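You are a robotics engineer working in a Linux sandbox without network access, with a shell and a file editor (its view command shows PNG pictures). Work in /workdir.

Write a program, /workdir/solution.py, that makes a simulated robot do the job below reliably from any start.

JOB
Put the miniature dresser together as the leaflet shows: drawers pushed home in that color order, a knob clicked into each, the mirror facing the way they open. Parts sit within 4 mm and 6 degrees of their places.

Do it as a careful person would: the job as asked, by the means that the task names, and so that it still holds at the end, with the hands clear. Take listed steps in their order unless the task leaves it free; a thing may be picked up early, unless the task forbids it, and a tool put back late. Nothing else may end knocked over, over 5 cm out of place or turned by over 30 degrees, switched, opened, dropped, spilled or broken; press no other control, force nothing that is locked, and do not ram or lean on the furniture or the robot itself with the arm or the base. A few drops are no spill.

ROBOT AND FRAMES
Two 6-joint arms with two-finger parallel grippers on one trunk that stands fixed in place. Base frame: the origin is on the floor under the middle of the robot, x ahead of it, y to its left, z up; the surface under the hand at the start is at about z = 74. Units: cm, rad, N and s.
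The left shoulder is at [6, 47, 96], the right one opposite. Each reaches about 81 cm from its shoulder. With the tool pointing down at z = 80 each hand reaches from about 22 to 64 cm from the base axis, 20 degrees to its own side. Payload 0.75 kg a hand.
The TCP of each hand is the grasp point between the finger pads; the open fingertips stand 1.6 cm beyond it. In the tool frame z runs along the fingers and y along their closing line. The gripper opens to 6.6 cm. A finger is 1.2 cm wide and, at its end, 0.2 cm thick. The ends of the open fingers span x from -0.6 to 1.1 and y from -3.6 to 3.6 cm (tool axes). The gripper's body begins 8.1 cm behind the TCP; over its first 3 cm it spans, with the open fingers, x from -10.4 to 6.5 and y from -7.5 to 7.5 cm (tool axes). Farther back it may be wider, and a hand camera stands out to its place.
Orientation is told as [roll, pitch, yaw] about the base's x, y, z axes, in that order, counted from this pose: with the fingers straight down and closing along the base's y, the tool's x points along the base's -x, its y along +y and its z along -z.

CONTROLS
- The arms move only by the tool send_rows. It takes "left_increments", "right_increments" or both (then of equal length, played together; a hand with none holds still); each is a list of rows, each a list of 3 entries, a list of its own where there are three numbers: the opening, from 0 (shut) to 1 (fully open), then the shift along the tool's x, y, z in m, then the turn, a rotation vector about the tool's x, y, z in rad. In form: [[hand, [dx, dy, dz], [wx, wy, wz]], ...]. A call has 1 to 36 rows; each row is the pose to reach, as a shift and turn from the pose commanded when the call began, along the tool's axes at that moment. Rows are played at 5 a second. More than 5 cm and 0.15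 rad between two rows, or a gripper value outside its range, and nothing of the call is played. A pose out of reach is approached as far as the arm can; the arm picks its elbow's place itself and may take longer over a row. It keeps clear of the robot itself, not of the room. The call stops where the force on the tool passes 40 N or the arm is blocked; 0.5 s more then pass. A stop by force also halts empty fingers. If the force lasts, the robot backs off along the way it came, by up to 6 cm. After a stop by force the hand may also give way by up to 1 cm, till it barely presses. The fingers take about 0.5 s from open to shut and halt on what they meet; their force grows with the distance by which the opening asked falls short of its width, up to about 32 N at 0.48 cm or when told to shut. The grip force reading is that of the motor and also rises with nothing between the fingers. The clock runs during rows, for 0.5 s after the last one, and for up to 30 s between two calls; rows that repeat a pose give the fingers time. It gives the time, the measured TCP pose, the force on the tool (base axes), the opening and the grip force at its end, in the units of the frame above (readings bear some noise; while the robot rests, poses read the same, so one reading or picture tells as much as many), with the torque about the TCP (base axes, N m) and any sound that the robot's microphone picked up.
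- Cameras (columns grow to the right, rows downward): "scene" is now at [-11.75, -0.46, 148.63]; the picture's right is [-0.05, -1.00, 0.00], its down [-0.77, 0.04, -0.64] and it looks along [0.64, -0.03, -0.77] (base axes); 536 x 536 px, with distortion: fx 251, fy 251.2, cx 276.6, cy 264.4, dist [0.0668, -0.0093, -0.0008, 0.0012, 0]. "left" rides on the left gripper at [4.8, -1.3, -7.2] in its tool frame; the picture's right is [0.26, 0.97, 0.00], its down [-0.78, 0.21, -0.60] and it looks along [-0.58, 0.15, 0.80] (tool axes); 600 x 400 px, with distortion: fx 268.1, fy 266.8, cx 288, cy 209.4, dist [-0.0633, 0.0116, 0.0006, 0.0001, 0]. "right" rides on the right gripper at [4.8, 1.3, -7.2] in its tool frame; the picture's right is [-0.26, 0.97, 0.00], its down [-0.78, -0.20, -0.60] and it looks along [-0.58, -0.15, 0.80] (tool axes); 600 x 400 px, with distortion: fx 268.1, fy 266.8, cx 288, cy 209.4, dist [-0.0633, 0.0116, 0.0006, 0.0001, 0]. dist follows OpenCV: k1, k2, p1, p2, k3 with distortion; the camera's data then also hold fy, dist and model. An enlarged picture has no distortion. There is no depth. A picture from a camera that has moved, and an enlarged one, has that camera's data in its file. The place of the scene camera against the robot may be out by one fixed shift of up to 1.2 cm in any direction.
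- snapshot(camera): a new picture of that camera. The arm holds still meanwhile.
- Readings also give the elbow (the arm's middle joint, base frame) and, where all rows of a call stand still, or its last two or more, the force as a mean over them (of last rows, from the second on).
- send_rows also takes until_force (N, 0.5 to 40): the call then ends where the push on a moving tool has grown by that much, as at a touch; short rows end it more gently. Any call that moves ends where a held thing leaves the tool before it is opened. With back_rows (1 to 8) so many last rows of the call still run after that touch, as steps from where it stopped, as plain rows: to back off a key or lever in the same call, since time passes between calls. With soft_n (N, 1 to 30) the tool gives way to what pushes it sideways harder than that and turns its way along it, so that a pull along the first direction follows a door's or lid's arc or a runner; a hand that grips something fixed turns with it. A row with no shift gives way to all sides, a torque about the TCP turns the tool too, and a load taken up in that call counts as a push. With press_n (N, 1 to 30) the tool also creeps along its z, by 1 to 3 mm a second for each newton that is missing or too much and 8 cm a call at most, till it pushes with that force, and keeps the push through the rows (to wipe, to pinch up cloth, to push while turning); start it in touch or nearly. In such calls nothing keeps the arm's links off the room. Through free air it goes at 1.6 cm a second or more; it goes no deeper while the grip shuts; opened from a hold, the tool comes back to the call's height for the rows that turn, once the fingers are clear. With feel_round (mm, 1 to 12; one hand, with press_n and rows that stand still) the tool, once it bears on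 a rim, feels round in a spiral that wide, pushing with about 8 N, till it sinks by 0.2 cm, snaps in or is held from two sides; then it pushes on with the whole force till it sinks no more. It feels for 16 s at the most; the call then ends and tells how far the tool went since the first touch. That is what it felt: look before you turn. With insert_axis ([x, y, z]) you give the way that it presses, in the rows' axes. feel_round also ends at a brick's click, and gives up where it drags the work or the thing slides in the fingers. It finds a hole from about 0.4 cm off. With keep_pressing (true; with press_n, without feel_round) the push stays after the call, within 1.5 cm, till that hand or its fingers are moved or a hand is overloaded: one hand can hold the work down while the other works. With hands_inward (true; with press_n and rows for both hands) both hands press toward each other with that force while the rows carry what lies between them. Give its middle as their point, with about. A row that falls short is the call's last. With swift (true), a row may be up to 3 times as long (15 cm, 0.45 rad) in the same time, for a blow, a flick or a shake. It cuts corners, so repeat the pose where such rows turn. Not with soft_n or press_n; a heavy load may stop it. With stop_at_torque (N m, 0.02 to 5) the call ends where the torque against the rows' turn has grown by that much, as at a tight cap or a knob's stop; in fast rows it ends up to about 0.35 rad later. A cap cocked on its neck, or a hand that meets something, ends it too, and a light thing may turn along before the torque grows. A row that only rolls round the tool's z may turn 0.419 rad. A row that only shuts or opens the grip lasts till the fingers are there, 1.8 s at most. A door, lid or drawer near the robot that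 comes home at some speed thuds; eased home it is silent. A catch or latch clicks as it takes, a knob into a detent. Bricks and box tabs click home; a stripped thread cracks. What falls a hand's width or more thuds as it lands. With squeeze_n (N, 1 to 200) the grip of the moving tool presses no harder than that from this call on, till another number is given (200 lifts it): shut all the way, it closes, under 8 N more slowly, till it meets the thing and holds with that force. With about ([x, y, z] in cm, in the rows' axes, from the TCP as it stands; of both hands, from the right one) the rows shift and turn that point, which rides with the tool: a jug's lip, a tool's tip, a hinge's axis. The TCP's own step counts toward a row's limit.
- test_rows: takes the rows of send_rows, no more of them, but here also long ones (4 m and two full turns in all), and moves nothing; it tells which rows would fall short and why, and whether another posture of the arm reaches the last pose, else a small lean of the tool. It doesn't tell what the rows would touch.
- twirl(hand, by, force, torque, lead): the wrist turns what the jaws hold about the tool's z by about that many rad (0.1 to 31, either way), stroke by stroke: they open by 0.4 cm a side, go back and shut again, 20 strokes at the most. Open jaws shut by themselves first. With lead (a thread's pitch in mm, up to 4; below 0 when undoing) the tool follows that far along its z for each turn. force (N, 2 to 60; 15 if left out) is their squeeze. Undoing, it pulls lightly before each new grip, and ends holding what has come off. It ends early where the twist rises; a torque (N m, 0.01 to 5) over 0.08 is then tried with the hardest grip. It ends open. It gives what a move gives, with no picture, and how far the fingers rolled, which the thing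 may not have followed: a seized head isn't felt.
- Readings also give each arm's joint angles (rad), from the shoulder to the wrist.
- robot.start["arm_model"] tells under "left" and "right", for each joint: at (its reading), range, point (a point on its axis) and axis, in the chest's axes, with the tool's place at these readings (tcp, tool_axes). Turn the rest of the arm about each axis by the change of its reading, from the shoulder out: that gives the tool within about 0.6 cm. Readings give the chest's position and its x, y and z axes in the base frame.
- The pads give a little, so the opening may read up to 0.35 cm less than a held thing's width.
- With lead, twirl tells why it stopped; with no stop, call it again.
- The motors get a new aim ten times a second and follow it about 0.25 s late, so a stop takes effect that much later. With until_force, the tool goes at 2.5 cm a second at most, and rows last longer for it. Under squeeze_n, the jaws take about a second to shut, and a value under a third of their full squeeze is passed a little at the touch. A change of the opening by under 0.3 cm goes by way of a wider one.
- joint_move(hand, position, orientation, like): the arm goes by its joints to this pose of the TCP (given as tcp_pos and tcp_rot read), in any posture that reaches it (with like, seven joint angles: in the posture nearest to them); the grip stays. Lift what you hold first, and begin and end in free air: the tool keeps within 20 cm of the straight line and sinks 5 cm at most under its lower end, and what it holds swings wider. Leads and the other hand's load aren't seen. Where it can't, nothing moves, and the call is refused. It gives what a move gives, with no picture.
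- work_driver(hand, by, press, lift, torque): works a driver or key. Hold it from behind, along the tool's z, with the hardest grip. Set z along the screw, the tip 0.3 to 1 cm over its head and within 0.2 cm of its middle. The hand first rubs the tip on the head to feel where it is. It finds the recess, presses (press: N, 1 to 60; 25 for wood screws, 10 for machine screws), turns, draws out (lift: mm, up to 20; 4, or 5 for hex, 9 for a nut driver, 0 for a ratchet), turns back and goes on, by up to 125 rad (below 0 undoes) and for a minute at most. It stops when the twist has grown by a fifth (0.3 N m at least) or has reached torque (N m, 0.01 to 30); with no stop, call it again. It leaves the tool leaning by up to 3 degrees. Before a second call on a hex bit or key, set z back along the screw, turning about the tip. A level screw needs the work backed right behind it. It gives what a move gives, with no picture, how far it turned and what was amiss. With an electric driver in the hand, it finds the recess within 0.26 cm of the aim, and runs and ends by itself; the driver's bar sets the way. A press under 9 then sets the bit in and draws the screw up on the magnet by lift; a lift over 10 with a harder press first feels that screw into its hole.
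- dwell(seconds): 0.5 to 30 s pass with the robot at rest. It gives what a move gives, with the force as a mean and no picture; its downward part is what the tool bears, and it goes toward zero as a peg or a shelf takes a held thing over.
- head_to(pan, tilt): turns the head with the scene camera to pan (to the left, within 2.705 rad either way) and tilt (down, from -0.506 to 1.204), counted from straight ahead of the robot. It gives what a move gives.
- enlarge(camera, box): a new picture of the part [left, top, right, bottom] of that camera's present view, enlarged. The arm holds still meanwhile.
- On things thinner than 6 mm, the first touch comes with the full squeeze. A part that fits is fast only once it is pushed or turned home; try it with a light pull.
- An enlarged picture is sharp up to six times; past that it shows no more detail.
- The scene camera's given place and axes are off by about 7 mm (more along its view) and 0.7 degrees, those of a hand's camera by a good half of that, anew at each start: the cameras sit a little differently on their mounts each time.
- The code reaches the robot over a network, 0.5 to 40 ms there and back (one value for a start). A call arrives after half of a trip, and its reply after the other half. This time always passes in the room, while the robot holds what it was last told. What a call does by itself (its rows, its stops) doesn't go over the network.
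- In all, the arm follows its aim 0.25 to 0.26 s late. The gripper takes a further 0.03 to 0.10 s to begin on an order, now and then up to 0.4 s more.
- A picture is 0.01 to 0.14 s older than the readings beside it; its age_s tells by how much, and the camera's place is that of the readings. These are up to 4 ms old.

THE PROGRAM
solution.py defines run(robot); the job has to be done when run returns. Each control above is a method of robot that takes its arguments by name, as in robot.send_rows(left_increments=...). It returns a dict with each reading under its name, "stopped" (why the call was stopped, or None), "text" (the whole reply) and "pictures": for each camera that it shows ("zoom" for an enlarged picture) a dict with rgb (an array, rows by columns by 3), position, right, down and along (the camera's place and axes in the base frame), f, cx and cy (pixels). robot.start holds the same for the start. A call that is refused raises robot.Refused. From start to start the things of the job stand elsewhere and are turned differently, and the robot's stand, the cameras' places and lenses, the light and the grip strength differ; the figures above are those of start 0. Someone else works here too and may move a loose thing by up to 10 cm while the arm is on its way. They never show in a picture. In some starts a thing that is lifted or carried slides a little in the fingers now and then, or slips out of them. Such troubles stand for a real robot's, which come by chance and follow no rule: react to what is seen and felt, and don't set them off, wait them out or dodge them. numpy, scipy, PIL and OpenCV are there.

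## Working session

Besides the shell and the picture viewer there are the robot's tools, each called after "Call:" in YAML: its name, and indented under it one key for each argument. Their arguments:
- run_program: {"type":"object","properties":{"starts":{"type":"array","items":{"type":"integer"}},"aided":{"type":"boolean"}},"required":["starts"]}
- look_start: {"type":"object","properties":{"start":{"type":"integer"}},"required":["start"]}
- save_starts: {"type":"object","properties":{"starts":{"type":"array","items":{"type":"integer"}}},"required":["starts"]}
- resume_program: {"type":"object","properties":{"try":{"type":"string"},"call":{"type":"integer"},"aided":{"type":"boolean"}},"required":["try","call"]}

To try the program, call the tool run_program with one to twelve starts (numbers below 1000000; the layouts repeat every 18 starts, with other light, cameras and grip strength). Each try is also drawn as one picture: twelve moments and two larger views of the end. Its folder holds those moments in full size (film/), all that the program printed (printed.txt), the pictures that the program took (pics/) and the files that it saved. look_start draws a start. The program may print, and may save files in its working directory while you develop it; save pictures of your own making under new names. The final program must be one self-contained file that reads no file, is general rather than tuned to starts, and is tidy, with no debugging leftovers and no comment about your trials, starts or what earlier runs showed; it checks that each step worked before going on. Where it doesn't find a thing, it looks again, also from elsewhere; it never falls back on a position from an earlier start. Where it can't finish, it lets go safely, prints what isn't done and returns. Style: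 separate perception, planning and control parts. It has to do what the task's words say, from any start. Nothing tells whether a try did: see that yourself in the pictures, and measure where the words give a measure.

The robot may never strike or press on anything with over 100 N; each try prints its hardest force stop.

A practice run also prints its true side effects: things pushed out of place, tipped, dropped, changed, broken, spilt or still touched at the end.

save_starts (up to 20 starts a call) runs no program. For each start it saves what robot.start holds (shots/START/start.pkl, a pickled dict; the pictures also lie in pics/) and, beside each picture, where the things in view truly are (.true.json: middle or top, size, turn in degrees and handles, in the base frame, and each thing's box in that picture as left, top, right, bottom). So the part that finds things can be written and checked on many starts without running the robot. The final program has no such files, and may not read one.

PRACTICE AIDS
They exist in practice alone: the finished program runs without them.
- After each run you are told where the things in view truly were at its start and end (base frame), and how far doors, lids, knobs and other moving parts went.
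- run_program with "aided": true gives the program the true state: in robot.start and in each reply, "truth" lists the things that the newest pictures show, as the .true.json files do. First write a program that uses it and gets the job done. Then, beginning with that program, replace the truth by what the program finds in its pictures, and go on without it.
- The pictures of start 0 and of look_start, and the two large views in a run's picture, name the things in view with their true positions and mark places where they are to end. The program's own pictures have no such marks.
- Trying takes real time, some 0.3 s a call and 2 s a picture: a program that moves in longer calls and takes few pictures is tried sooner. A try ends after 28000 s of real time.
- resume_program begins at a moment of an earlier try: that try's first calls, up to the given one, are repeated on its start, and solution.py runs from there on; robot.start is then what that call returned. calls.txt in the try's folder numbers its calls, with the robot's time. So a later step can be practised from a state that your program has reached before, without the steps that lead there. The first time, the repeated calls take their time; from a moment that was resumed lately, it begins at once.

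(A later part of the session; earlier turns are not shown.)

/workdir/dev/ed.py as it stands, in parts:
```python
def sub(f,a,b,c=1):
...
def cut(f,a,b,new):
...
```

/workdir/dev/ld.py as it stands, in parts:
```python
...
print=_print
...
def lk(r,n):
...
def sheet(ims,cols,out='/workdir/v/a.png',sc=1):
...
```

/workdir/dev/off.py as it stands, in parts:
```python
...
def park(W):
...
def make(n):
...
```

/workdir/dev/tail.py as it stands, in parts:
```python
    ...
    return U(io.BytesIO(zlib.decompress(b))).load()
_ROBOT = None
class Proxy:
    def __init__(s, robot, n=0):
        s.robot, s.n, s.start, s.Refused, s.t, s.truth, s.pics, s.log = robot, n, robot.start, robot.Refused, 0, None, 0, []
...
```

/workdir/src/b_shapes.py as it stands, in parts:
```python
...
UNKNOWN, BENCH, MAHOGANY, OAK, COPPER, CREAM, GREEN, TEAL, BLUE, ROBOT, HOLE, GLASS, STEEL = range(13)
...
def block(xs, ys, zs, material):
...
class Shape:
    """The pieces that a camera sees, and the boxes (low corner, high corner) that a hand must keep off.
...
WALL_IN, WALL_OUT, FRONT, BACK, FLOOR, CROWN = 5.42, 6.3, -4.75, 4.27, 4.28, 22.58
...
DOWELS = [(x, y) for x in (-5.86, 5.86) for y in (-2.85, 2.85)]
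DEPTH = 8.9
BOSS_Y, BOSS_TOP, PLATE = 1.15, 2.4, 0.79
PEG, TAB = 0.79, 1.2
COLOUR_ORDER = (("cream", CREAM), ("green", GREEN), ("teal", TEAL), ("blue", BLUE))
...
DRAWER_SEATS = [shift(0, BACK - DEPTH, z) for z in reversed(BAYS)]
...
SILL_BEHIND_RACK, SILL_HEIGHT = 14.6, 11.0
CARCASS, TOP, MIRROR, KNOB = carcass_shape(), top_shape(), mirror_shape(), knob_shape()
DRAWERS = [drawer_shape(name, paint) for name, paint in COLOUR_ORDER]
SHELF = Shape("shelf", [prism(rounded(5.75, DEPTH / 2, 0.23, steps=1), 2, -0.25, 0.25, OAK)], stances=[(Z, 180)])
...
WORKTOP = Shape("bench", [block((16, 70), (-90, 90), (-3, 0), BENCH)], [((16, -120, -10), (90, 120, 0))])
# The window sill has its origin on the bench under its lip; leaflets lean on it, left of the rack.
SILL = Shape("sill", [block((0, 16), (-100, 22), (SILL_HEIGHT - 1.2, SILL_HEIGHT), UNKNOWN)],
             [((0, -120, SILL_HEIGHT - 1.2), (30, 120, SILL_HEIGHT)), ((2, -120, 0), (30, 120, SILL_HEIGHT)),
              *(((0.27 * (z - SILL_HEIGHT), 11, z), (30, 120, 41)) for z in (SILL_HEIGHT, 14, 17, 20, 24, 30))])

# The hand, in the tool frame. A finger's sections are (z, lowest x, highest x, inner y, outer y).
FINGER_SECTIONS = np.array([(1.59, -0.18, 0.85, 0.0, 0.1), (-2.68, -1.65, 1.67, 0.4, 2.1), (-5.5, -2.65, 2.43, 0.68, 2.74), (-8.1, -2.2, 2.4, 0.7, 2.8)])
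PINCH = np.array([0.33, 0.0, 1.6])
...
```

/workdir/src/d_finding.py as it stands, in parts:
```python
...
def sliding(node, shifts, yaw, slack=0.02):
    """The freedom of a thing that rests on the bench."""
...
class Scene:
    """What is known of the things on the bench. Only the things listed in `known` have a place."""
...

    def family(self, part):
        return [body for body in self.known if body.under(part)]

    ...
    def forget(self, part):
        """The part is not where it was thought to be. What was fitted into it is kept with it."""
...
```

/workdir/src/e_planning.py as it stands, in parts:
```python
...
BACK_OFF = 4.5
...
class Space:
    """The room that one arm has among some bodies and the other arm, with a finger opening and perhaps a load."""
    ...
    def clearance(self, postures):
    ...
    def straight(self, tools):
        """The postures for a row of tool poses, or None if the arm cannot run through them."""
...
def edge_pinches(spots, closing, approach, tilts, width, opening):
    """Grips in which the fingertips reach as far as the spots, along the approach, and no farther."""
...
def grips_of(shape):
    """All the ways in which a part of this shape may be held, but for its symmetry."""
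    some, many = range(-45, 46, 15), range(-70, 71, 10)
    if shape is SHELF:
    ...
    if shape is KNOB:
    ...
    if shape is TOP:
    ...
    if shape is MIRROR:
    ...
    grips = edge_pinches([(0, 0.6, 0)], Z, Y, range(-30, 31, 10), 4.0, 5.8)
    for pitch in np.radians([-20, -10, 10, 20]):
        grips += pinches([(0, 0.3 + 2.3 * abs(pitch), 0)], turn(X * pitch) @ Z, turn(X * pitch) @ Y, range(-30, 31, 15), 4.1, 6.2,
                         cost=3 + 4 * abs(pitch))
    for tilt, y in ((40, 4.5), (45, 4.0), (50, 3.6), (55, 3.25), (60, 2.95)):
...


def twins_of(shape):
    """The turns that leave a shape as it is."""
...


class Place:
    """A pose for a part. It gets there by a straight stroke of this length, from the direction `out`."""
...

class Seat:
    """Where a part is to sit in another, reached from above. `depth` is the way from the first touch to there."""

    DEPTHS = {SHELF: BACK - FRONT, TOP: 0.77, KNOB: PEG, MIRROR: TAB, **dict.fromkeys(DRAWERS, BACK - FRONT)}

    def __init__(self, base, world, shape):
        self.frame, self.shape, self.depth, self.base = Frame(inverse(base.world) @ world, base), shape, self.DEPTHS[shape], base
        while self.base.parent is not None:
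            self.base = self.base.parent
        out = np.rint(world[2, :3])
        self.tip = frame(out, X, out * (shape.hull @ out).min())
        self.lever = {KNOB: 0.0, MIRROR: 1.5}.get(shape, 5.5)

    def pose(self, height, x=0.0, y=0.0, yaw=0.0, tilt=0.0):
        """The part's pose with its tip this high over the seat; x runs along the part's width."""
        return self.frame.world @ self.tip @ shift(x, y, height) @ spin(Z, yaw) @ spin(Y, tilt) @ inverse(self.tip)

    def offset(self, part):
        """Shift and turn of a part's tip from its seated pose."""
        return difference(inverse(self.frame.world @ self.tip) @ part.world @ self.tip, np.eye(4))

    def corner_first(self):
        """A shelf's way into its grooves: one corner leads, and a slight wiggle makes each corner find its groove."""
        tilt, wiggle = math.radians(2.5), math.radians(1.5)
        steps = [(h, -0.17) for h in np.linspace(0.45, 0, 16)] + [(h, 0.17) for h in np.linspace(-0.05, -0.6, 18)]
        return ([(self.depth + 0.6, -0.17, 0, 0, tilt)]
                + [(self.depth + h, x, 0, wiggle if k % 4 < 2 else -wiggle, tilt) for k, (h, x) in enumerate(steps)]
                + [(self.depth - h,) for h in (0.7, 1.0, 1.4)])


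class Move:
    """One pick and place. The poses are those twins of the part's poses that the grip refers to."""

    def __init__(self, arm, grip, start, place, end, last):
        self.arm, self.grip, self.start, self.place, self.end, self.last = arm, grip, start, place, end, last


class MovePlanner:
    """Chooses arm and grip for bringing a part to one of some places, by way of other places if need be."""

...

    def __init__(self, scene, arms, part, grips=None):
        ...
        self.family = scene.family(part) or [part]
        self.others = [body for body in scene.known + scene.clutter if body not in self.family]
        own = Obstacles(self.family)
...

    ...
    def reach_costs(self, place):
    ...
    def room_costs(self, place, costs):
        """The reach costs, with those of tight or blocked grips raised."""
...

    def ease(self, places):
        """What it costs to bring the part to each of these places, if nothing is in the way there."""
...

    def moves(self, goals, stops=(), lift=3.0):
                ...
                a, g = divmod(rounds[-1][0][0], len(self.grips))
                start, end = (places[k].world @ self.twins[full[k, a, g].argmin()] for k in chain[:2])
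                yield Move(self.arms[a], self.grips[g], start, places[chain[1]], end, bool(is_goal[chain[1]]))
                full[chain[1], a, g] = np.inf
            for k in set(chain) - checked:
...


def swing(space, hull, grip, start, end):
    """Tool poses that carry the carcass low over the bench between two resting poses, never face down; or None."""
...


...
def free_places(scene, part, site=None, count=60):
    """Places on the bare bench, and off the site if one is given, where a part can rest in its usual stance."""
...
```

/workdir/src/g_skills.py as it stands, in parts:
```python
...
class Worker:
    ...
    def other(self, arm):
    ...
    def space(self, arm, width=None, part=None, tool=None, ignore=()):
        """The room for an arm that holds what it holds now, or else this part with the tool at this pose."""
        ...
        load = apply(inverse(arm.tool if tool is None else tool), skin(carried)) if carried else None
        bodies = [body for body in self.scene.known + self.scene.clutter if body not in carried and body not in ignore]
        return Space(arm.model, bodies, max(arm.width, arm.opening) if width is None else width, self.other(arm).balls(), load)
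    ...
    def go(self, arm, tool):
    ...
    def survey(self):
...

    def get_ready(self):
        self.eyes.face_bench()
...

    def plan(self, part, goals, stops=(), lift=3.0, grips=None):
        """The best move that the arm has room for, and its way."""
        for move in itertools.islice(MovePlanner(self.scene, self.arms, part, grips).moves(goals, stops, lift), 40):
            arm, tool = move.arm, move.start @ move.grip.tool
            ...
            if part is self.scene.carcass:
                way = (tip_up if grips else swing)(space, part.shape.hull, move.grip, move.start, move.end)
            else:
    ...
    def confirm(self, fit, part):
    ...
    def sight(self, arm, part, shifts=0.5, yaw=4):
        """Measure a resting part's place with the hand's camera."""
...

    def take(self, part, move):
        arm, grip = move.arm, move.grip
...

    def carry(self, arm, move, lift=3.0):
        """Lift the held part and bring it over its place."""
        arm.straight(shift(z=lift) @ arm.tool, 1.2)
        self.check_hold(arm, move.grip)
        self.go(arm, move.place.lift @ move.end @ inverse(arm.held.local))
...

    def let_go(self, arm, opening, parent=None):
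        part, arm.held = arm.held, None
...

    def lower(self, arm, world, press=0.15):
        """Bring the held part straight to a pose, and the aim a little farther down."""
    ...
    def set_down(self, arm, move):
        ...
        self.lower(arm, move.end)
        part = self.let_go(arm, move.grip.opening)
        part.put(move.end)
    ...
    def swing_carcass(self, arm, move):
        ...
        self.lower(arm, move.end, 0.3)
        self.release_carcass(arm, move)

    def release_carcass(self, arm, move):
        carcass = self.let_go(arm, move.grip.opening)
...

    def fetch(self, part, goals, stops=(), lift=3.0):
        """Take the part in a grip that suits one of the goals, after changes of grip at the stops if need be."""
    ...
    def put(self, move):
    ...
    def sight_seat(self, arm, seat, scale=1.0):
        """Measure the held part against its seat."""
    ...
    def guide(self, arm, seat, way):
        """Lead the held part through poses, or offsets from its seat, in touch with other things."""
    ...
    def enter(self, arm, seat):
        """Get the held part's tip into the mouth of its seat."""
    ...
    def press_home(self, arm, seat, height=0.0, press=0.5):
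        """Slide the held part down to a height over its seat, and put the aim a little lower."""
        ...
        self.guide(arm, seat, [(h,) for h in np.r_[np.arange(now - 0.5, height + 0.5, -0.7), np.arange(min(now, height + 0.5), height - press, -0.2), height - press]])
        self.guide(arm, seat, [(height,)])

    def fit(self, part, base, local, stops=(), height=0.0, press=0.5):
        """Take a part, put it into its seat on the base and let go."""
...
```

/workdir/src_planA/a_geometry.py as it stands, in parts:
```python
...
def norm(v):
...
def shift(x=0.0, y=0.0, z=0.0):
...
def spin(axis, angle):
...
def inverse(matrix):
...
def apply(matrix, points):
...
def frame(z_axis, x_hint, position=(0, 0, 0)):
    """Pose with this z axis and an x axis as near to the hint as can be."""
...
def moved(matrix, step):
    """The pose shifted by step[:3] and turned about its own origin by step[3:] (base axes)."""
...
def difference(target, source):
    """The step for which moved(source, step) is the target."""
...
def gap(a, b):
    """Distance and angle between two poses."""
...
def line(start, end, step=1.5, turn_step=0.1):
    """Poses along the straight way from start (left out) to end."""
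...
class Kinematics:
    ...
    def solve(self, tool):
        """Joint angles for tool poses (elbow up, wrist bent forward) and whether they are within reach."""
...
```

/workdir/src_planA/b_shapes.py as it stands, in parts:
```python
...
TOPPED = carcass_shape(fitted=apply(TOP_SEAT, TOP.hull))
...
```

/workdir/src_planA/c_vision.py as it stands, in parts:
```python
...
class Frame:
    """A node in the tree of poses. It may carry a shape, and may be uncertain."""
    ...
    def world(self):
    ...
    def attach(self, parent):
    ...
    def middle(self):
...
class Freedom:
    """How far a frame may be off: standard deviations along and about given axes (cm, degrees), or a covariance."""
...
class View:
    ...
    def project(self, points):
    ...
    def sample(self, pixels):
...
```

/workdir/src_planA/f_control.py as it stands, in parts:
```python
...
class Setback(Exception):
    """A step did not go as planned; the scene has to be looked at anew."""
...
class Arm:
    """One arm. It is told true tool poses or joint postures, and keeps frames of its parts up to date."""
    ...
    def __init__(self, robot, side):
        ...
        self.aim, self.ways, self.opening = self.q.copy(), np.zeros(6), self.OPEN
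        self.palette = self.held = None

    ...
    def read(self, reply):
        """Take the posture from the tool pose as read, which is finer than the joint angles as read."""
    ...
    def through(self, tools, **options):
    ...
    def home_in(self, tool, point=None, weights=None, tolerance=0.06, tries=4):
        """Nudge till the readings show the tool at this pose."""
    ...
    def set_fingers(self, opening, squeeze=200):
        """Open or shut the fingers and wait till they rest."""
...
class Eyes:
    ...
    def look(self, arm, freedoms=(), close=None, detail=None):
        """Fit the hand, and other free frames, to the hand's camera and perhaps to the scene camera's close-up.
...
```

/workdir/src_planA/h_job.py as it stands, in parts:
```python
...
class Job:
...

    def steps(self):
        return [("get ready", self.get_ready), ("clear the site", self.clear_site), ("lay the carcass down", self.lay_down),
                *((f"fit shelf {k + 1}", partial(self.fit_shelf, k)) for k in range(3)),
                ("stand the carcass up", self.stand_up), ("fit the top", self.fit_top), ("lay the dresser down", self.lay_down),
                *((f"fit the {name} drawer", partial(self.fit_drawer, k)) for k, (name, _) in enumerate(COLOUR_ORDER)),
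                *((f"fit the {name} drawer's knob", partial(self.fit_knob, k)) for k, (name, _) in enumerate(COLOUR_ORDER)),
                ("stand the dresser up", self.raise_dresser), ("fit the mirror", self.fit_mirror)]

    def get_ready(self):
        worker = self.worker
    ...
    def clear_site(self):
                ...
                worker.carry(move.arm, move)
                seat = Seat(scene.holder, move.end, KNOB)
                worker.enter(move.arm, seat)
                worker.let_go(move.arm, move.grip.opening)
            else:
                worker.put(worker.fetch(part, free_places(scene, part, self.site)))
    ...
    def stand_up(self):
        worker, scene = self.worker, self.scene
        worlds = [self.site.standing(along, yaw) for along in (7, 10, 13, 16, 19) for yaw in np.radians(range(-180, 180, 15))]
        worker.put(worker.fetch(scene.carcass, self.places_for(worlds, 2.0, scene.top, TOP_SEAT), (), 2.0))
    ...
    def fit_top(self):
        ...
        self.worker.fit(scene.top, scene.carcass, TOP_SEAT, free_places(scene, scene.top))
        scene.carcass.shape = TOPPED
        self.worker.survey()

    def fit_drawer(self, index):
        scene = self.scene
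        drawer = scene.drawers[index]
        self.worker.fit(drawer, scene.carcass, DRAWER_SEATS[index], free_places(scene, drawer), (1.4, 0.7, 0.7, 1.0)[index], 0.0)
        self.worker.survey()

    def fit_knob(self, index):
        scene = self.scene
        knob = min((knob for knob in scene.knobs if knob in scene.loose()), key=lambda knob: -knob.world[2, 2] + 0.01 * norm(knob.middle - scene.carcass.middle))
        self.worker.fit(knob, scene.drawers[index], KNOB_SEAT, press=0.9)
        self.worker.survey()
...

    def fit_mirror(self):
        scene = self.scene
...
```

```bash
cd /workdir; cat > /tmp/e7.py <<'EOF'
exec(open('/workdir/dev/ed.py').read())
cut('b','''# The window sill has''','''
# The hand, in the tool''','''# The window sill has its origin on the bench under its lip; leaflets lean on it, left of the rack.
SILL = Shape("sill", [block((0, 16), (-100, 22), (SILL_HEIGHT - 1.2, SILL_HEIGHT), UNKNOWN)],
             [((0, -120, SILL_HEIGHT - 1.2), (30, 120, SILL_HEIGHT)), ((2, -120, 0), (30, 120, SILL_HEIGHT))])
LEAFLETS, LEAFLETS_ON_SILL = Shape("leaflets", [block((0, 15), (9.5, 120), (0, 30), UNKNOWN)]), shift(z=SILL_HEIGHT) @ spin(Y, 0.26)
''')
sub('d','''    def family(self, part):''','''    def solids(self):
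        """All that a hand has to keep off."""
        return self.known + self.clutter + [Frame(LEAFLETS_ON_SILL, self.sill, LEAFLETS)] * (self.sill in self.known)

    def family(self, part):''')
sub('e','scene.known + scene.clutter if','scene.solids() if')
sub('g','self.scene.known + self.scene.clutter if','self.scene.solids() if')
sub('e','[-20, -10, 10, 20]','[-26, -18, -10, 10, 18, 26]')
sub('e','cost=3 + 4 * abs(pitch))','cost=3.5 + 6 * abs(pitch))')
EOF
python /tmp/e7.py
cat > /tmp/q.py <<'EOF'
exec(open('/workdir/dev/off.py').read())
for n in range(18):
    job=make(n); S=job.scene; r=S.rack.world[:3,3]
    print(n,r[:2].round(0),[(k.middle[:2].round(0).tolist(),round(k.world[2,2],1),round(k.middle[2],1)) for k in S.knobs if k in S.known])
EOF
python /tmp/q.py | sed 's/np.float64//g'
```

```text
0 [ 43. -19.] [([37.0, -27.0], (1.0), (75.4)), ([32.0, -36.0], (1.0), (75.8)), ([27.0, -34.0], (1.0), (75.4))]
1 [ 43. -19.] [([28.0, -29.0], (1.0), (75.4)), ([36.0, -41.0], (1.0), (75.4)), ([36.0, -1.0], (1.0), (75.4)), ([29.0, -16.0], (1.0), (75.4))]
2 [ 43. -29.] [([30.0, -26.0], (1.0), (75.4)), ([38.0, -16.0], (1.0), (75.4)), ([28.0, -32.0], (1.0), (75.4))]
3 [ 48. -24.] [([42.0, -32.0], (1.0), (75.4)), ([38.0, -41.0], (1.0), (75.8)), ([32.0, -38.0], (1.0), (75.4)), ([37.0, -11.0], (1.0), (75.4))]
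4 [ 43. -14.] [([30.0, 10.0], (1.0), (75.4)), ([28.0, -32.0], (1.0), (75.4)), ([32.0, -3.0], (1.0), (75.4))]
5 [ 43. -14.] [([27.0, -30.0], (1.0), (75.4)), ([34.0, -22.0], (0.2), (74.8)), ([27.0, 7.0], (1.0), (75.4))]
6 [ 43. -19.] [([30.0, -29.0], (1.0), (75.4)), ([29.0, -17.0], (1.0), (75.4)), ([55.0, -11.0], (1.0), (75.4)), ([28.0, -40.0], (1.0), (75.4))]
7 [ 43. -19.] [([36.0, -26.0], (1.0), (75.4)), ([39.0, -28.0], (1.0), (75.4)), ([28.0, -25.0], (-1.0), (75.4)), ([43.0, -11.0], (1.0), (75.4))]
8 [ 43. -19.] [([34.0, -4.0], (1.0), (75.4)), ([35.0, -0.0], (1.0), (75.4)), ([39.0, 1.0], (1.0), (75.4)), ([27.0, -28.0], (1.0), (75.4))]
9 [ 43. -19.] [([29.0, 3.0], (1.0), (75.4)), ([31.0, -26.0], (1.0), (75.4)), ([40.0, -28.0], (1.0), (75.4))]
10 [ 48. -24.] [([42.0, -11.0], (1.0), (75.4)), ([40.0, -45.0], (1.0), (75.4)), ([47.0, -8.0], (1.0), (75.4)), ([31.0, -45.0], (1.0), (75.4))]
11 [ 48. -14.] [([33.0, -24.0], (1.0), (75.4)), ([60.0, -7.0], (1.0), (75.4)), ([61.0, -20.0], (1.0), (75.4)), ([34.0, -11.0], (1.0), (75.4))]
12 [ 48. -14.] [([32.0, -27.0], (1.0), (75.4)), ([35.0, -32.0], (1.0), (75.4)), ([35.0, -2.0], (1.0), (75.4)), ([46.0, -23.0], (0.2), (74.9))]
13 [48. -9.] [([33.0, -27.0], (1.0), (75.4)), ([44.0, 6.0], (1.0), (75.4)), ([46.0, -26.0], (0.2), (74.8))]
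14 [43. -9.] [([29.0, -10.0], (1.0), (75.4)), ([33.0, 6.0], (1.0), (75.4)), ([39.0, -29.0], (1.0), (75.4)), ([36.0, -17.0], (1.0), (75.4))]
15 [ 48. -14.] [([38.0, -26.0], (1.0), (75.8)), ([40.0, -22.0], (1.0), (75.4)), ([36.0, -14.0], (1.0), (75.4)), ([44.0, 3.0], (1.0), (75.4))]
16 [ 43. -19.] [([30.0, -26.0], (1.0), (75.4)), ([28.0, -39.0], (1.0), (75.4)), ([27.0, -35.0], (1.0), (75.4)), ([27.0, -12.0], (1.0), (75.4))]
17 [ 48. -14.] [([33.0, -6.0], (1.0), (75.4)), ([32.0, -25.0], (1.0), (75.4)), ([34.0, -17.0], (1.0), (75.4)), ([34.0, 6.0], (1.0), (75.4))]
```

```bash
cd /workdir; cat > /tmp/e8.py <<'EOF'
exec(open('/workdir/dev/ed.py').read())
cut('e','class Seat:','    def corner_first','''class Seat:
    """Where a part is to sit in another. `depth` is the way from the first touch to there."""

    # Per shape: the direction in which it comes out, the depth, how much a twist matters, and the height at which it is let go.
    KINDS = {SHELF: (-Y, BACK - FRONT, 5.5, 0), TOP: (Z, 0.77, 5.5, 0), KNOB: (Z, PEG, 0.0, 0), MIRROR: (Z, TAB, 1.5, 0),
             **dict.fromkeys(DRAWERS, (-Y, BACK - FRONT, 5.5, 5.6))}

    def __init__(self, base, local, shape, twin=np.eye(4)):
        self.frame, self.shape, self.base = Frame(local @ twin, base), shape, base
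        while self.base.parent is not None:
            self.base = self.base.parent
        out, self.depth, self.lever, self.release = self.KINDS[shape]
        out = np.rint(out @ twin[:3, :3])
        self.tip = frame(out, X, out * (shape.hull @ out).min())
        self.hover = DRAWER_PLAY / 2 * (shape in DRAWERS)

    @property
    def out(self):
        return (self.frame.world @ self.tip)[:3, 2]

    def place(self, cost=0.0):
        return Place(self.pose(self.release), self.depth + 2.0 - self.release, cost, self.out)

    def pose(self, height, x=0.0, y=0.0, yaw=0.0, tilt=0.0):
        """The part's pose with its tip this high over the seat; x runs along the part's width."""
        return self.frame.world @ self.tip @ shift(x, y + self.hover, height) @ spin(Z, yaw) @ spin(Y, tilt) @ inverse(self.tip)

    def offset(self, part):
        """Shift and turn of a part's tip from its pose at the end of its way."""
        return difference(inverse(self.pose(0) @ self.tip) @ part.world @ self.tip, np.eye(4))

''')
sub('b','DEPTH = 8.9\n','DEPTH, DRAWER_PLAY = 8.9, 0.5\n')
cut('e','class Move:','class MovePlanner','''class Move:
    """One pick and place. The grip refers to the part's pose `start`, and to the place's pose turned by `twin`."""

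    def __init__(self, arm, grip, start, place, twin, last):
        self.arm, self.grip, self.start, self.place, self.twin, self.last = arm, grip, start, place, twin, last
        self.end = place.world @ twin


''')
sub('e','''                start, end = (places[k].world @ self.twins[full[k, a, g].argmin()] for k in chain[:2])
                yield Move(self.arms[a], self.grips[g], start, places[chain[1]], end, bool(is_goal[chain[1]]))
''','''                first, second = (self.twins[full[k, a, g].argmin()] for k in chain[:2])
                yield Move(self.arms[a], self.grips[g], self.part.world @ first, places[chain[1]], second, bool(is_goal[chain[1]]))
''')
sub('e','''def twins_of(shape):''','''def pokes():
    """Poses of the shut fingers just in front of a drawer."""
    spot = [(0, -0.25, -0.7)]
    return edge_pinches(spot, X, Y, (-30, -40, -50), 0, 0) + edge_pinches(spot, Z, Y, range(-30, 31, 10), 0, 0)


def twins_of(shape):''')
sub('e','''    def ease(self, places):''','''    def touches(self, place):
        """The grips with which the first arm can reach the part at a place, best first."""
        arm, postures = self.arms[0], self.postures(place)[0, :, 0, 0]
        costs = self.room_costs(place, self.reach_costs(place))[0, :, 0] + [grip.cost for grip in self.grips]
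        costs += 0.3 * np.linalg.norm(postures - arm.q, axis=1)
        return [self.grips[k] for k in np.argsort(costs) if np.isfinite(costs[k])]

    def ease(self, places):''')

sub('g','''    def plan(self, part, goals, stops=(), lift=3.0, grips=None):''','''    def plan(self, part, goals, stops=(), lift=3.0):''')
sub('g','MovePlanner(self.scene, self.arms, part, grips).moves','MovePlanner(self.scene, self.arms, part).moves')
sub('g','(tip_up if grips else swing)(space','swing(space')
cut('g','    def take(self, part, move):','    def carry(','''    def pinch(self, arm, part, grip, base):
        """Close the fingers on a part, which is or rides on a base that rests on the bench."""
        arm.opening = grip.opening
        self.go(arm, part.world @ grip.tool @ shift(z=-BACK_OFF))
        self.sight(arm, base)
        if gap(arm.tool, part.world @ grip.tool @ shift(z=-BACK_OFF))[0] > 0.4:
            arm.straight(part.world @ grip.tool @ shift(z=0.7 - BACK_OFF))
            self.sight(arm, base, 0.2, 2)
        arm.straight(part.world @ grip.tool, 1.2)
        arm.home_in(part.world @ grip.tool, tolerance=0.15, tries=2)
        arm.set_fingers(0)
        arm.grip, arm.pinched = grip, arm.width
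        if not max(grip.width - 0.4, grip.width / 3) < arm.width < 1.1 * grip.width + 0.3:
            raise Setback(f"the fingers missed the {part.name}")

    def take(self, part, move):
        arm, grip = move.arm, move.grip
        part.put(move.start)
        self.park(self.other(arm))
        self.pinch(arm, part, grip, part)
        error = difference(inverse(arm.tool) @ part.world @ grip.tool, np.eye(4)) * (1, 0, 1, 0, 1, 0)
        part.parent, part.local, arm.held = arm.hand, moved(np.eye(4), error) @ inverse(grip.tool), part

    def check_hold(self, arm):
        if arm.width < max(arm.pinched - 1.0, 0.4 * arm.pinched):
            part, arm.held = arm.held, None
            self.scene.forget(part)
            raise Setback(f"the {part.name} slipped out of the fingers")

''')
sub('g','self.check_hold(arm, move.grip)','self.check_hold(arm)',0)
cut('g','    def let_go(','    def lower(','''    def open_up(self, arm):
        arm.set_fingers(arm.grip.opening)
        arm.straight(arm.tool @ shift(z=-BACK_OFF), 1.5)
        arm.grip = None

    def let_go(self, arm, parent=None):
        part, arm.held, arm.servos.load = arm.held, None, 0.0
        part.attach(parent)
        self.open_up(arm)
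        return part

''')
sub('g','self.let_go(arm, move.grip.opening)','self.let_go(arm)',0)
cut('g','''        self.release_carcass(arm, move)

    def release_carcass''','    def fetch(','''        self.let_go(arm).put(move.end)
        self.confirm(self.eyes.look(arm, [sliding(carcass, 0.7, 4)], close=apply(carcass.world, carcass.shape.hull)), carcass)

''')
cut('g','    def fit(self, part, base',None,'''    def bring(self, part, base, local, stops=()):
        """Take a part and bring it before its seat on the base."""
        move = self.fetch(part, [Seat(base, local, part.shape).place()], stops)
        self.carry(move.arm, move)
        return move.arm, Seat(base, local, part.shape, move.twin)

    def fit(self, part, base, local, stops=()):
        """Take a part, put it into its seat on the base and let go."""
        arm, seat = self.bring(part, base, local, stops)
        self.enter(arm, seat)
        self.press_home(arm, seat)
        if self.sight_seat(arm, seat, 0.5)[2] > 0.25:
            raise Setback(f"the {part.name} does not go home")
        self.let_go(arm, base).local = seat.frame.local

    def start_drawer(self, drawer, local, stops):
        """Put a drawer into its bay as far as the fingers allow, and let go."""
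        arm, seat = self.bring(drawer, self.scene.carcass, local, stops)
        self.enter(arm, seat)
        heights = np.arange(seat.release + 0.6, 1.2, -0.1)
        postures = arm.model.solve(np.array([seat.pose(height) for height in heights]) @ inverse(drawer.local))[0]
        room = Space(arm.model, self.scene.family(seat.base), arm.grip.opening).clearance(postures)
        self.press_home(arm, seat, heights[max(0, np.minimum.accumulate(room > 0.2).sum() - 1)], 0.0)
        if self.sight_seat(arm, seat, 0.5)[2] > seat.release + 0.3:
            raise Setback(f"the {drawer.name} drawer sticks")
        self.let_go(arm, seat.base)
        return arm

    def sight_drawer(self, arm, drawer, seat, spread):
        """How far a drawer stands out of its bay."""
        carcass = seat.base
        loose = Freedom(drawer, (0.1, spread, 0.12), (0.3 + 3 * spread, 0.3, 0.5 + spread), carcass.world)
        self.confirm(self.eyes.look(arm, [loose, sliding(carcass, 0.3, 2)], apply(carcass.world, CARCASS.hull)), drawer)
        return seat.offset(drawer)[2]

    def push_drawer(self, arm, drawer, local):
        """Push a drawer home with the shut fingers. They wiggle at the end, so that its front does not catch."""
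        seat = Seat(self.scene.carcass, local, drawer.shape)
        height = seat.offset(drawer)[2]
        for poke in MovePlanner(self.scene, [arm], drawer, pokes()).touches(Place(seat.pose(0), height + 2.5, 0, seat.out))[:1]:
            arm.opening = 0.0
            self.go(arm, seat.pose(height + 2.5) @ poke.tool)
            height = self.sight_drawer(arm, drawer, seat, 0.5)
            for wiggle in (0.1, 0.25, 0.35):
                way = [seat.pose(h, 0, -0.12 * max(h - 2.5, 0)) for h in np.arange(height + 1.0, 1.3, -0.5)]
                way += [seat.pose(h, wiggle * (1, 1, -1, -1)[k % 4]) for k, h in enumerate(np.arange(1.3, -0.45, -0.1))] + [seat.pose(-0.45)]
                arm.straight(way[0] @ poke.tool)
                arm.through(np.array(way) @ poke.tool, free=False)
                arm.straight(seat.pose(3.0) @ poke.tool, 1.0, free=False)
                drawer.local = local @ shift(y=-0.3)
                height = self.sight_drawer(arm, drawer, seat, 0.4)
                if height < 0.25:
                    drawer.local = local
                    return
        raise Setback(f"the {drawer.name} drawer does not go home")

    def steady(self, arm):
        """Hold the dresser by its top and press it onto the bench."""
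        top, room = self.scene.top, self.space(arm, 4.2)
        for grip in MovePlanner(self.scene, [arm], top).touches(Place(top.world, 3.0)):
            if Space(arm.model, [], 4.2, room.other).clearance(arm.model.solve((top.world @ grip.tool)[None])[0])[0] > 2:
                self.pinch(arm, top, grip, self.scene.carcass)
                return arm.straight(shift(z=-0.5) @ arm.tool, 0.3, free=False)
        raise Setback("no room to hold the dresser")
''')
sub('g','''        self.guide(arm, seat, [(height,)])
''','''        if press:
            self.guide(arm, seat, [(height,)])
''')
sub('f','self.palette = self.held = None','self.palette = self.held = self.grip = self.pinched = None')

cut('h','    def steps(self):','    def get_ready','''    def steps(self):
        return [("get ready", self.get_ready), ("clear the site", self.clear_site), ("lay the carcass down", self.lay_down),
                *((f"fit shelf {k + 1}", partial(self.fit_shelf, k)) for k in range(3)),
                ("stand the carcass up", self.stand_up), ("fit the top", self.fit_top),
                *((f"fit the {name} drawer", partial(self.fit_drawer, k)) for k, (name, _) in enumerate(COLOUR_ORDER)),
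                *((f"fit the {name} drawer's knob", partial(self.fit_knob, k)) for k, (name, _) in enumerate(COLOUR_ORDER)),
                ("fit the mirror", self.fit_mirror)]

''')
sub('h','''                seat = Seat(scene.holder, move.end, KNOB)
                worker.enter(move.arm, seat)
                worker.let_go(move.arm, move.grip.opening)
''','''                worker.enter(move.arm, Seat(scene.holder, inverse(scene.holder.world) @ move.end, KNOB))
                worker.let_go(move.arm)
''')
sub('h','for along in (7, 10, 13, 16, 19) for yaw in np.radians(range(-180, 180, 15))]','for along in (12, 14, 16, 18) for yaw in np.radians(range(-20, 21, 10))]')
sub('h','        scene.carcass.shape = TOPPED\n','')
cut('h','    def fit_drawer','    def fit_mirror','''    def fit_drawer(self, index):
        worker, drawer = self.worker, self.scene.drawers[index]
        arm = worker.start_drawer(drawer, DRAWER_SEATS[index], free_places(self.scene, drawer))
        worker.push_drawer(arm, drawer, DRAWER_SEATS[index])
        worker.survey()

    def fit_knob(self, index):
        pass

''')
EOF
python /tmp/e8.py; python dev/build.py from=013_start1:6 stop=12
```

```text
resume 013_start1 call 187
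```

```bash
cd /workdir; python - <<'EOF'
exec(open('/workdir/dev/ed.py').read())
sub('t','_ROBOT = None\n','_ROBOT = None\nScene.cluttered, Scene.clutter, Arm.grip = np.zeros(Scene.CELLS.shape[:2], bool), [], None\n')
EOF
python dev/build.py from=013_start1:6 stop=12
```

```text
resume 013_start1 call 187
```

Call:
resume_program:
  try: "013_start1"
  call: 187
  aided: true

```text
start 1: the program ran to its end; ended at 427 s after 102 calls; force stops 0; side effects: mini top is still touched; mini drawer3 is still touched; picture: runs/018_start1/film.png
truly, at the start (base frame, cm): miniature dresser middle [49.8, -2.2, 85.7], turned -90.0 degrees; shelf board middle [40.0, -18.7, 78.6], turned -90.0 degrees; shelf board middle [46.0, -18.7, 78.6], turned -90.0 degrees; shelf board middle [52.0, -18.7, 78.6], turned -90.0 degrees; dresser top middle [49.4, -32.7, 75.2], turned -2.0 degrees; oval mirror middle [34.0, -18.7, 78.3], turned -90.0 degrees; blue drawer middle [40.3, 14.9, 78.4], turned -176.0 degrees; teal drawer middle [48.6, 23.1, 78.4], turned -8.0 degrees; green drawer middle [33.3, 26.4, 78.4], turned -172.0 degrees; cream drawer middle [53.3, 12.2, 78.4], turned -102.0 degrees; copper knob middle [27.9, -29.1, 75.4], turned 157.0 degrees; copper knob middle [36.3, -40.7, 75.4], turned -108.0 degrees; copper knob middle [36.4, -0.9, 75.4], turned -36.0 degrees; copper knob middle [29.0, -16.3, 75.4], turned 127.0 degrees; leaflet middle [64.1, 13.8, 99.5], turned -90.0 degrees; door key middle [36.3, 37.5, 77.5], turned -90.0 degrees
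truly, at the end (base frame, cm): miniature dresser middle [38.1, -2.1, 85.8], turned -90.0 degrees; shelf board middle [37.8, -2.1, 82.8], turned 90.0 degrees; shelf board middle [37.9, -2.1, 87.5], turned -90.0 degrees; shelf board middle [38.0, -2.1, 92.2], turned -90.0 degrees; dresser top middle [38.3, -2.2, 97.9], turned -90.0 degrees; oval mirror middle [34.0, -18.7, 78.3], turned -90.0 degrees; blue drawer middle [40.3, 14.9, 78.4], turned -176.0 degrees; teal drawer middle [48.6, 23.1, 78.4], turned -8.0 degrees; green drawer middle [33.3, 26.4, 78.4], turned -172.0 degrees; cream drawer middle [36.1, -2.3, 94.6], turned -90.0 degrees; copper knob middle [27.9, -29.1, 75.4], turned 157.0 degrees; copper knob middle [36.3, -40.7, 75.4], turned -108.0 degrees; copper knob middle [37.5, -30.8, 75.8], turned 55.0 degrees; copper knob middle [29.0, -16.3, 75.4], turned 127.0 degrees; leaflet middle [64.2, 13.8, 99.5], turned -90.0 degrees; red t-shirt middle [36.6, -57.8, 77.4], its own corners (two of the hem, then the upper outer ends) [[27.8, -54.4, 74.2], [37.8, -67.1, 74.1], [40.2, -59.5, 74.1], [32.6, -49.3, 74.1]], the middle of its top edge [43.5, -53.3, 75.0], 21% lying open
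Traceback (most recent call last):
  File "solution.py", line 2230, in start_drawer
    if self.sight_seat(arm, seat, 0.5)[2] > seat.release + 0.3:
       ~~~~~~~~~~~~~~~^^^^^^^^^^^^^^^^
  File "solution.py", line 2420, in g
    r = f(self, *a, **k)
  File "solution.py", line 2157, in sight_seat
    self.confirm(fit, seat.base)
    ~~~~~~~~~~~~^^^^^^^^^^^^^^^^
  File "solution.py", line 2045, in confirm
    raise Setback(f"the {part.name} is not where it was thought to be")
<run_path>.Setback: the carcass is not where it was thought to be

== end #289 t=426 real=227
```

```bash
cd /workdir; cat runs/018_start1/trace.txt | cut -c1-170 | grep -v "^  File\|^    if\|^    r =\|~~" | head -70
```

```text
== 6 stand the carcass up  #187 t=0 real=0
   plan carcass right last=True from [37. -9. 83.] along [-0.28 -0.   -0.96] to [34. -9. 86.] along [ 0.97  0.   -0.26] cam [-0.26 -0.   -0.97] 0.2s
   #189 look r 0.83/481 hand 0.05 0.1 | carcass q0.71 0.07 0.4  1.5s
   #192 fingers (0,) -> 0.86
   #195 look r 0.85/200 0.83/487 hand 0.14 0.4 | carcass q0.77 0.44 1.5  2.5s
   #198 look r 0.84/198 0.83/488 hand 0.01 0.1 | carcass q0.76 0.03 0.1  2.5s
   #201 fingers (3.0,) -> 2.97
   #204 look r 0.79/261 0.82/548 hand 0.11 0.5 | carcass q0.69 0.13 0.6  2.5s
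   #208 survey missing [] moved [] 3.0s
== 7 fit the top  #208 t=298 real=40
   plan top right last=False from [ 50. -32.  77.] along [-0. -0. -1.] to [ 51. -37.  77.] along [ 0.  0. -1.] cam [-1.    0.02  0.  ] 2.8s
   #210 look r 0.90/317 hand 0.08 0.3 | top q0.90 0.08 0.2  1.8s
   #213 fingers (0,) -> 2.34
   #216 look r 0.90/200 hand 0.06 0.1 | top q0.79 0.05 0.5  1.1s
   #218 fingers (4.2,) -> 4.22
   #220 look r 0.97/219 hand 0.04 0.2 | top q0.87 0.05 0.4  1.1s
   #224 survey missing [] moved [] 3.1s
   plan top right last=True from [ 50. -37.  77.] along [ 0.34 -0.   -0.94] to [39. -4. 99.] along [-0.    0.34 -0.94] cam [-0.01  0.94  0.34] 3.6s
   #226 look r 0.90/281 hand 0.06 0.2 | top q0.89 0.07 0.3  1.2s
   #229 fingers (0,) -> 2.34
   #234 look r 0.86/250 0.88/473 hand 0.07 0.2 | top q0.88 0.13 0.2 | carcass q-1.00 0.02 0.0  3.0s
        seen [-0.14  0.01  2.61 -0.32 -0.17  0.01]
   #235 guide [-0.   -0.08  1.05 -0.2  -0.17  0.01] [11.7, 14.5, 1.9] w2.34
   #239 steer [-0.08  0.07  1.37  0.02  0.79 -0.08] [7.7, 9.6, 1.1] w2.34
   #241 look r 0.87/255 0.90/462 hand 0.04 0.1 | top q0.89 0.01 0.1 | carcass q-1.00 0.01 0.0  2.3s
        seen [-0.1   0.06  1.34  0.06  0.81 -0.02]
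   #243 steer [-0.02 -0.01  1.1   0.01  0.76 -0.04] [12.0, 12.6, 1.4] w2.34
   #245 steer [ 0.01 -0.05  1.04  0.02  0.88 -0.15] [7.2, 9.2, 1.0] w2.34
   #247 steer [-0.05 -0.04  0.58  0.19  1.14  0.22] [11.4, 12.3, 1.4] w2.34
   #248 guide [-0.04  0.05  0.04  0.26  0.35  0.01] [6.0, 7.0, 11.1] w2.34
   #250 look r 0.87/248 0.89/502 hand 0.03 0.1 | top q0.90 0.01 0.3 | carcass q-1.00 0.04 0.3  2.3s
        seen [-0.05  0.03  0.03  0.14 -0.01  0.31]
   #251 guide [-0.06  0.    0.03  0.29  0.68  0.07] [-5.4, -6.1, 4.1] w2.34
   #252 guide [ 0.02 -0.01  0.09 -0.    0.19  0.09] [-8.7, -10.8, -3.6] w2.34
   #254 look r 0.88/244 0.89/502 hand 0.01 0.0 | top q0.90 0.03 0.7 | carcass q-1.00 0.02 0.1  2.2s
        seen [ 0.04  0.    0.1  -0.08 -0.51  0.12]
   #255 fingers (4.2,) -> 4.22
   #260 survey missing [] moved [] 2.9s
== 8 fit the cream drawer  #260 t=387 real=169
   plan cream left last=True from [53. 11. 83.] along [ 0.18 -0.03 -0.98] to [28. -3. 94.] along [0.99 0.   0.17] cam [-0.  1. -0.] 0.9s
   #262 look l 0.84/261 hand 0.04 0.4 | cream q0.83 0.03 0.2  1.2s
   #267 fingers (0,) -> 4.16
   #271 look l 0.74/235 0.84/649 hand 0.17 0.3 | cream q0.54 0.18 1.2 | carcass q0.44 0.04 0.1  3.1s
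        seen [-0.12 -0.02 10.74  0.56 -0.09 -0.1 ]
   #272 guide [-0.07 -0.11  9.38 -0.35  0.28 -0.25] [-0.9, 0.0, -6.4] w4.16
   #273 steer [ 0.02 -0.01  9.39 -0.35  0.17 -0.2 ] [-1.1, 1.4, -6.2] w4.16
   #275 look l 0.74/233 0.84/655 hand 0.02 0.1 | cream q0.55 0.00 0.1 | carcass q-1.00 0.02 0.1  2.1s
        seen [ 0.01 -0.03  9.39 -0.34  0.01 -0.11]
   #279 steer [0.04 0.   9.47 1.53 0.08 0.05] [-0.4, 11.6, 3.9] w4.16
   #281 steer [ 0.05  0.04  9.23  1.87  0.24 -0.37] [0.2, 9.8, 2.6] w4.16
   #283 steer [0.05 0.12 9.05 2.23 0.03 0.81] [-0.8, 0.9, 2.7] w4.16
   #284 guide [-0.22 -0.14  7.34 -0.24  0.43 -0.08] [-0.7, -2.6, -6.1] w4.12
   #286 look l 0.72/221 0.83/569 hand 0.01 0.1 | cream q0.48 0.03 0.4 | carcass q0.58 0.01 0.0  2.4s
        seen [-0.2  -0.09  7.37  0.15  0.39 -0.03]
   #287 guide [ 0.17 -0.02  1.59 -0.23 -0.2  -0.3 ] [-3.7, 12.5, 4.5] w4.12
   #289 look l 0.65/216 0.65/415 hand 0.07 0.2 | cream q0.54 0.02 0.5 | carcass q0.09 0.08 0.4  2.4s
Traceback (most recent call last):
<run_path>.Setback: the carcass is not where it was thought to be

== end #289 t=426 real=227
```

```bash
cd /workdir; python dev/sh.py 018_start1 2 0.9 271 275 286 289
```

```text
(no output)
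```

View /workdir/v/a.png

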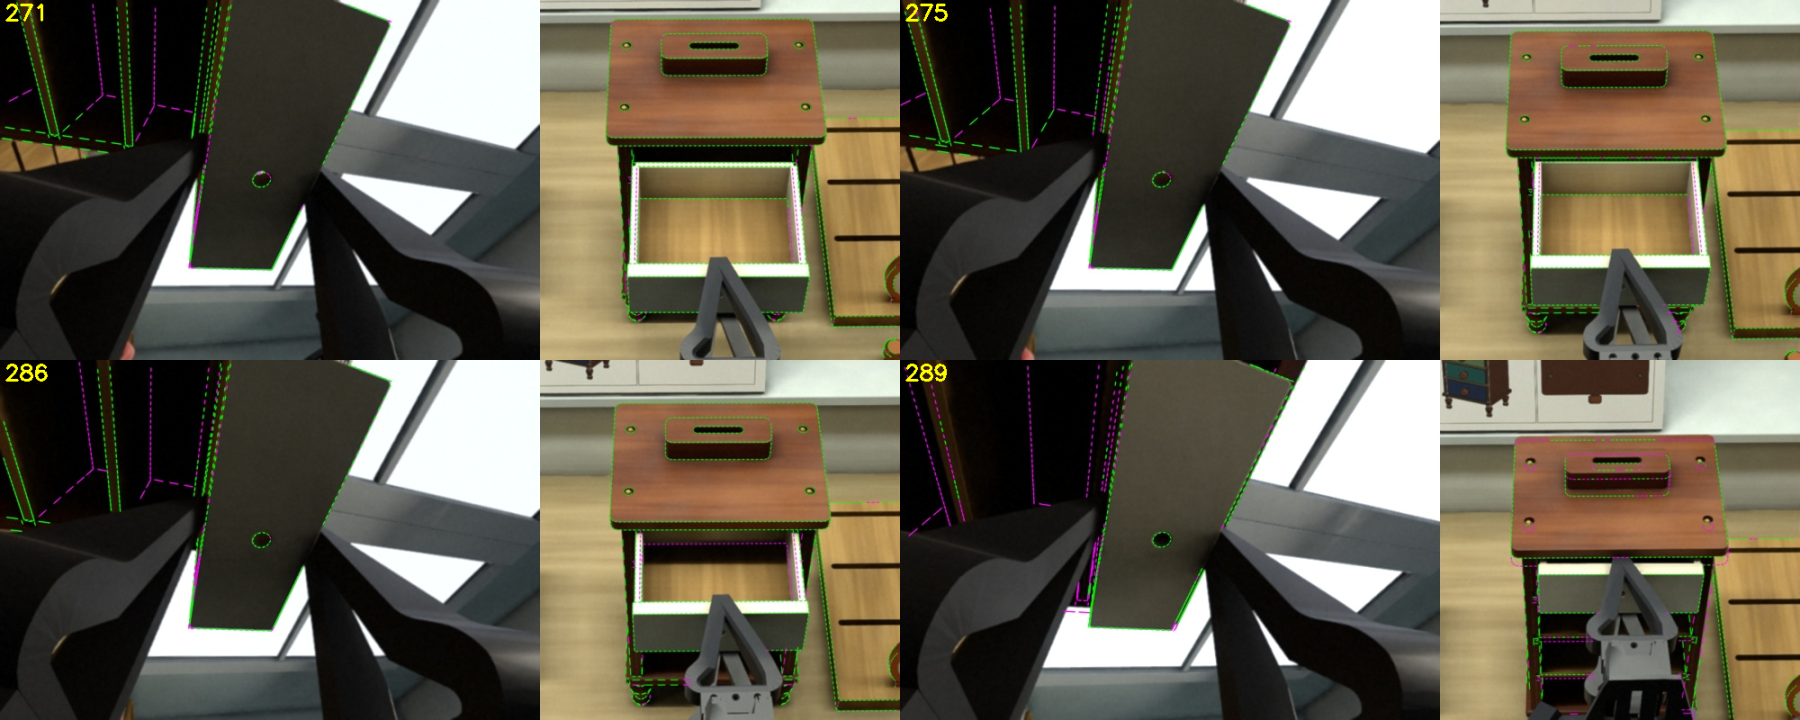

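```bash
cd /workdir; cat > /tmp/q.py <<'EOF'
exec(open('/workdir/dev/ld.py').read())
job,arm,fr,a,k,truth=lk('018_start1',271); E=job.worker.eyes; fit=E.look(arm,fr,*a,**k); v=fit.views[1]; d=arm.held
# rectify plane z=1.7 of the drawer
g=np.stack(np.meshgrid(np.arange(-6,6,.02),np.arange(9.6,-.6,-.02)),-1)
im=v.sample(v.project(apply(d.world,np.insert(g,2,1.7,-1)))[0]).astype(np.uint8)[...,::-1].copy()
for x in (-5.2,-4.9,4.9,5.2): cv2.line(im,(int((x+6)/.02),0),(int((x+6)/.02),60),(0,0,255),1)
for y in (8.45,8.75,8.9): cv2.line(im,(250,int((9.6-y)/.02)),(290,int((9.6-y)/.02)),(0,0,255),1)
row=im[200:300].mean((0,2)); gr=np.abs(np.diff(row)); print([(round(-6+.02*(i+.5),2),round(gr[i])) for i in range(1,len(gr)-1) if gr[i]>gr[i-1] and gr[i]>=gr[i+1] and gr[i]>4])
for sl in (slice(70,90),slice(200,240)):
    row=im[:,sl].mean((1,2)); gr=np.abs(np.diff(row)); print([(round(9.6-.02*(i+.5),2),round(gr[i])) for i in range(1,len(gr)-1) if gr[i]>gr[i-1] and gr[i]>=gr[i+1] and gr[i]>4])
hv=fit.views[0]; print(hv.palette.gain, hv.image[150,330], np.log(hv.image[150,330]*hv.palette.gain+8))
sheet([im,np.clip(hv.image[...,::-1]*4,0,255).astype(np.uint8)],2)
EOF
python /tmp/q.py
```

```text
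[(-5.79, 10), (-5.75, 13), (-5.69, 10), (-5.21, 40), (-4.79, 27), (-4.65, 8), (4.35, 4), (4.81, 24), (5.21, 31)]
[(8.79, 31), (8.45, 12), (8.41, 20), (8.37, 20), (5.93, 4), (1.13, 29), (0.17, 31), (0.13, 18)]
[(8.77, 29), (8.45, 10), (8.39, 18), (5.95, 9), (1.13, 20), (1.09, 19), (0.19, 33)]
[1.57 1.66 1.72] [33.27 30.27 25.27] [4.1  4.06 3.94]
```

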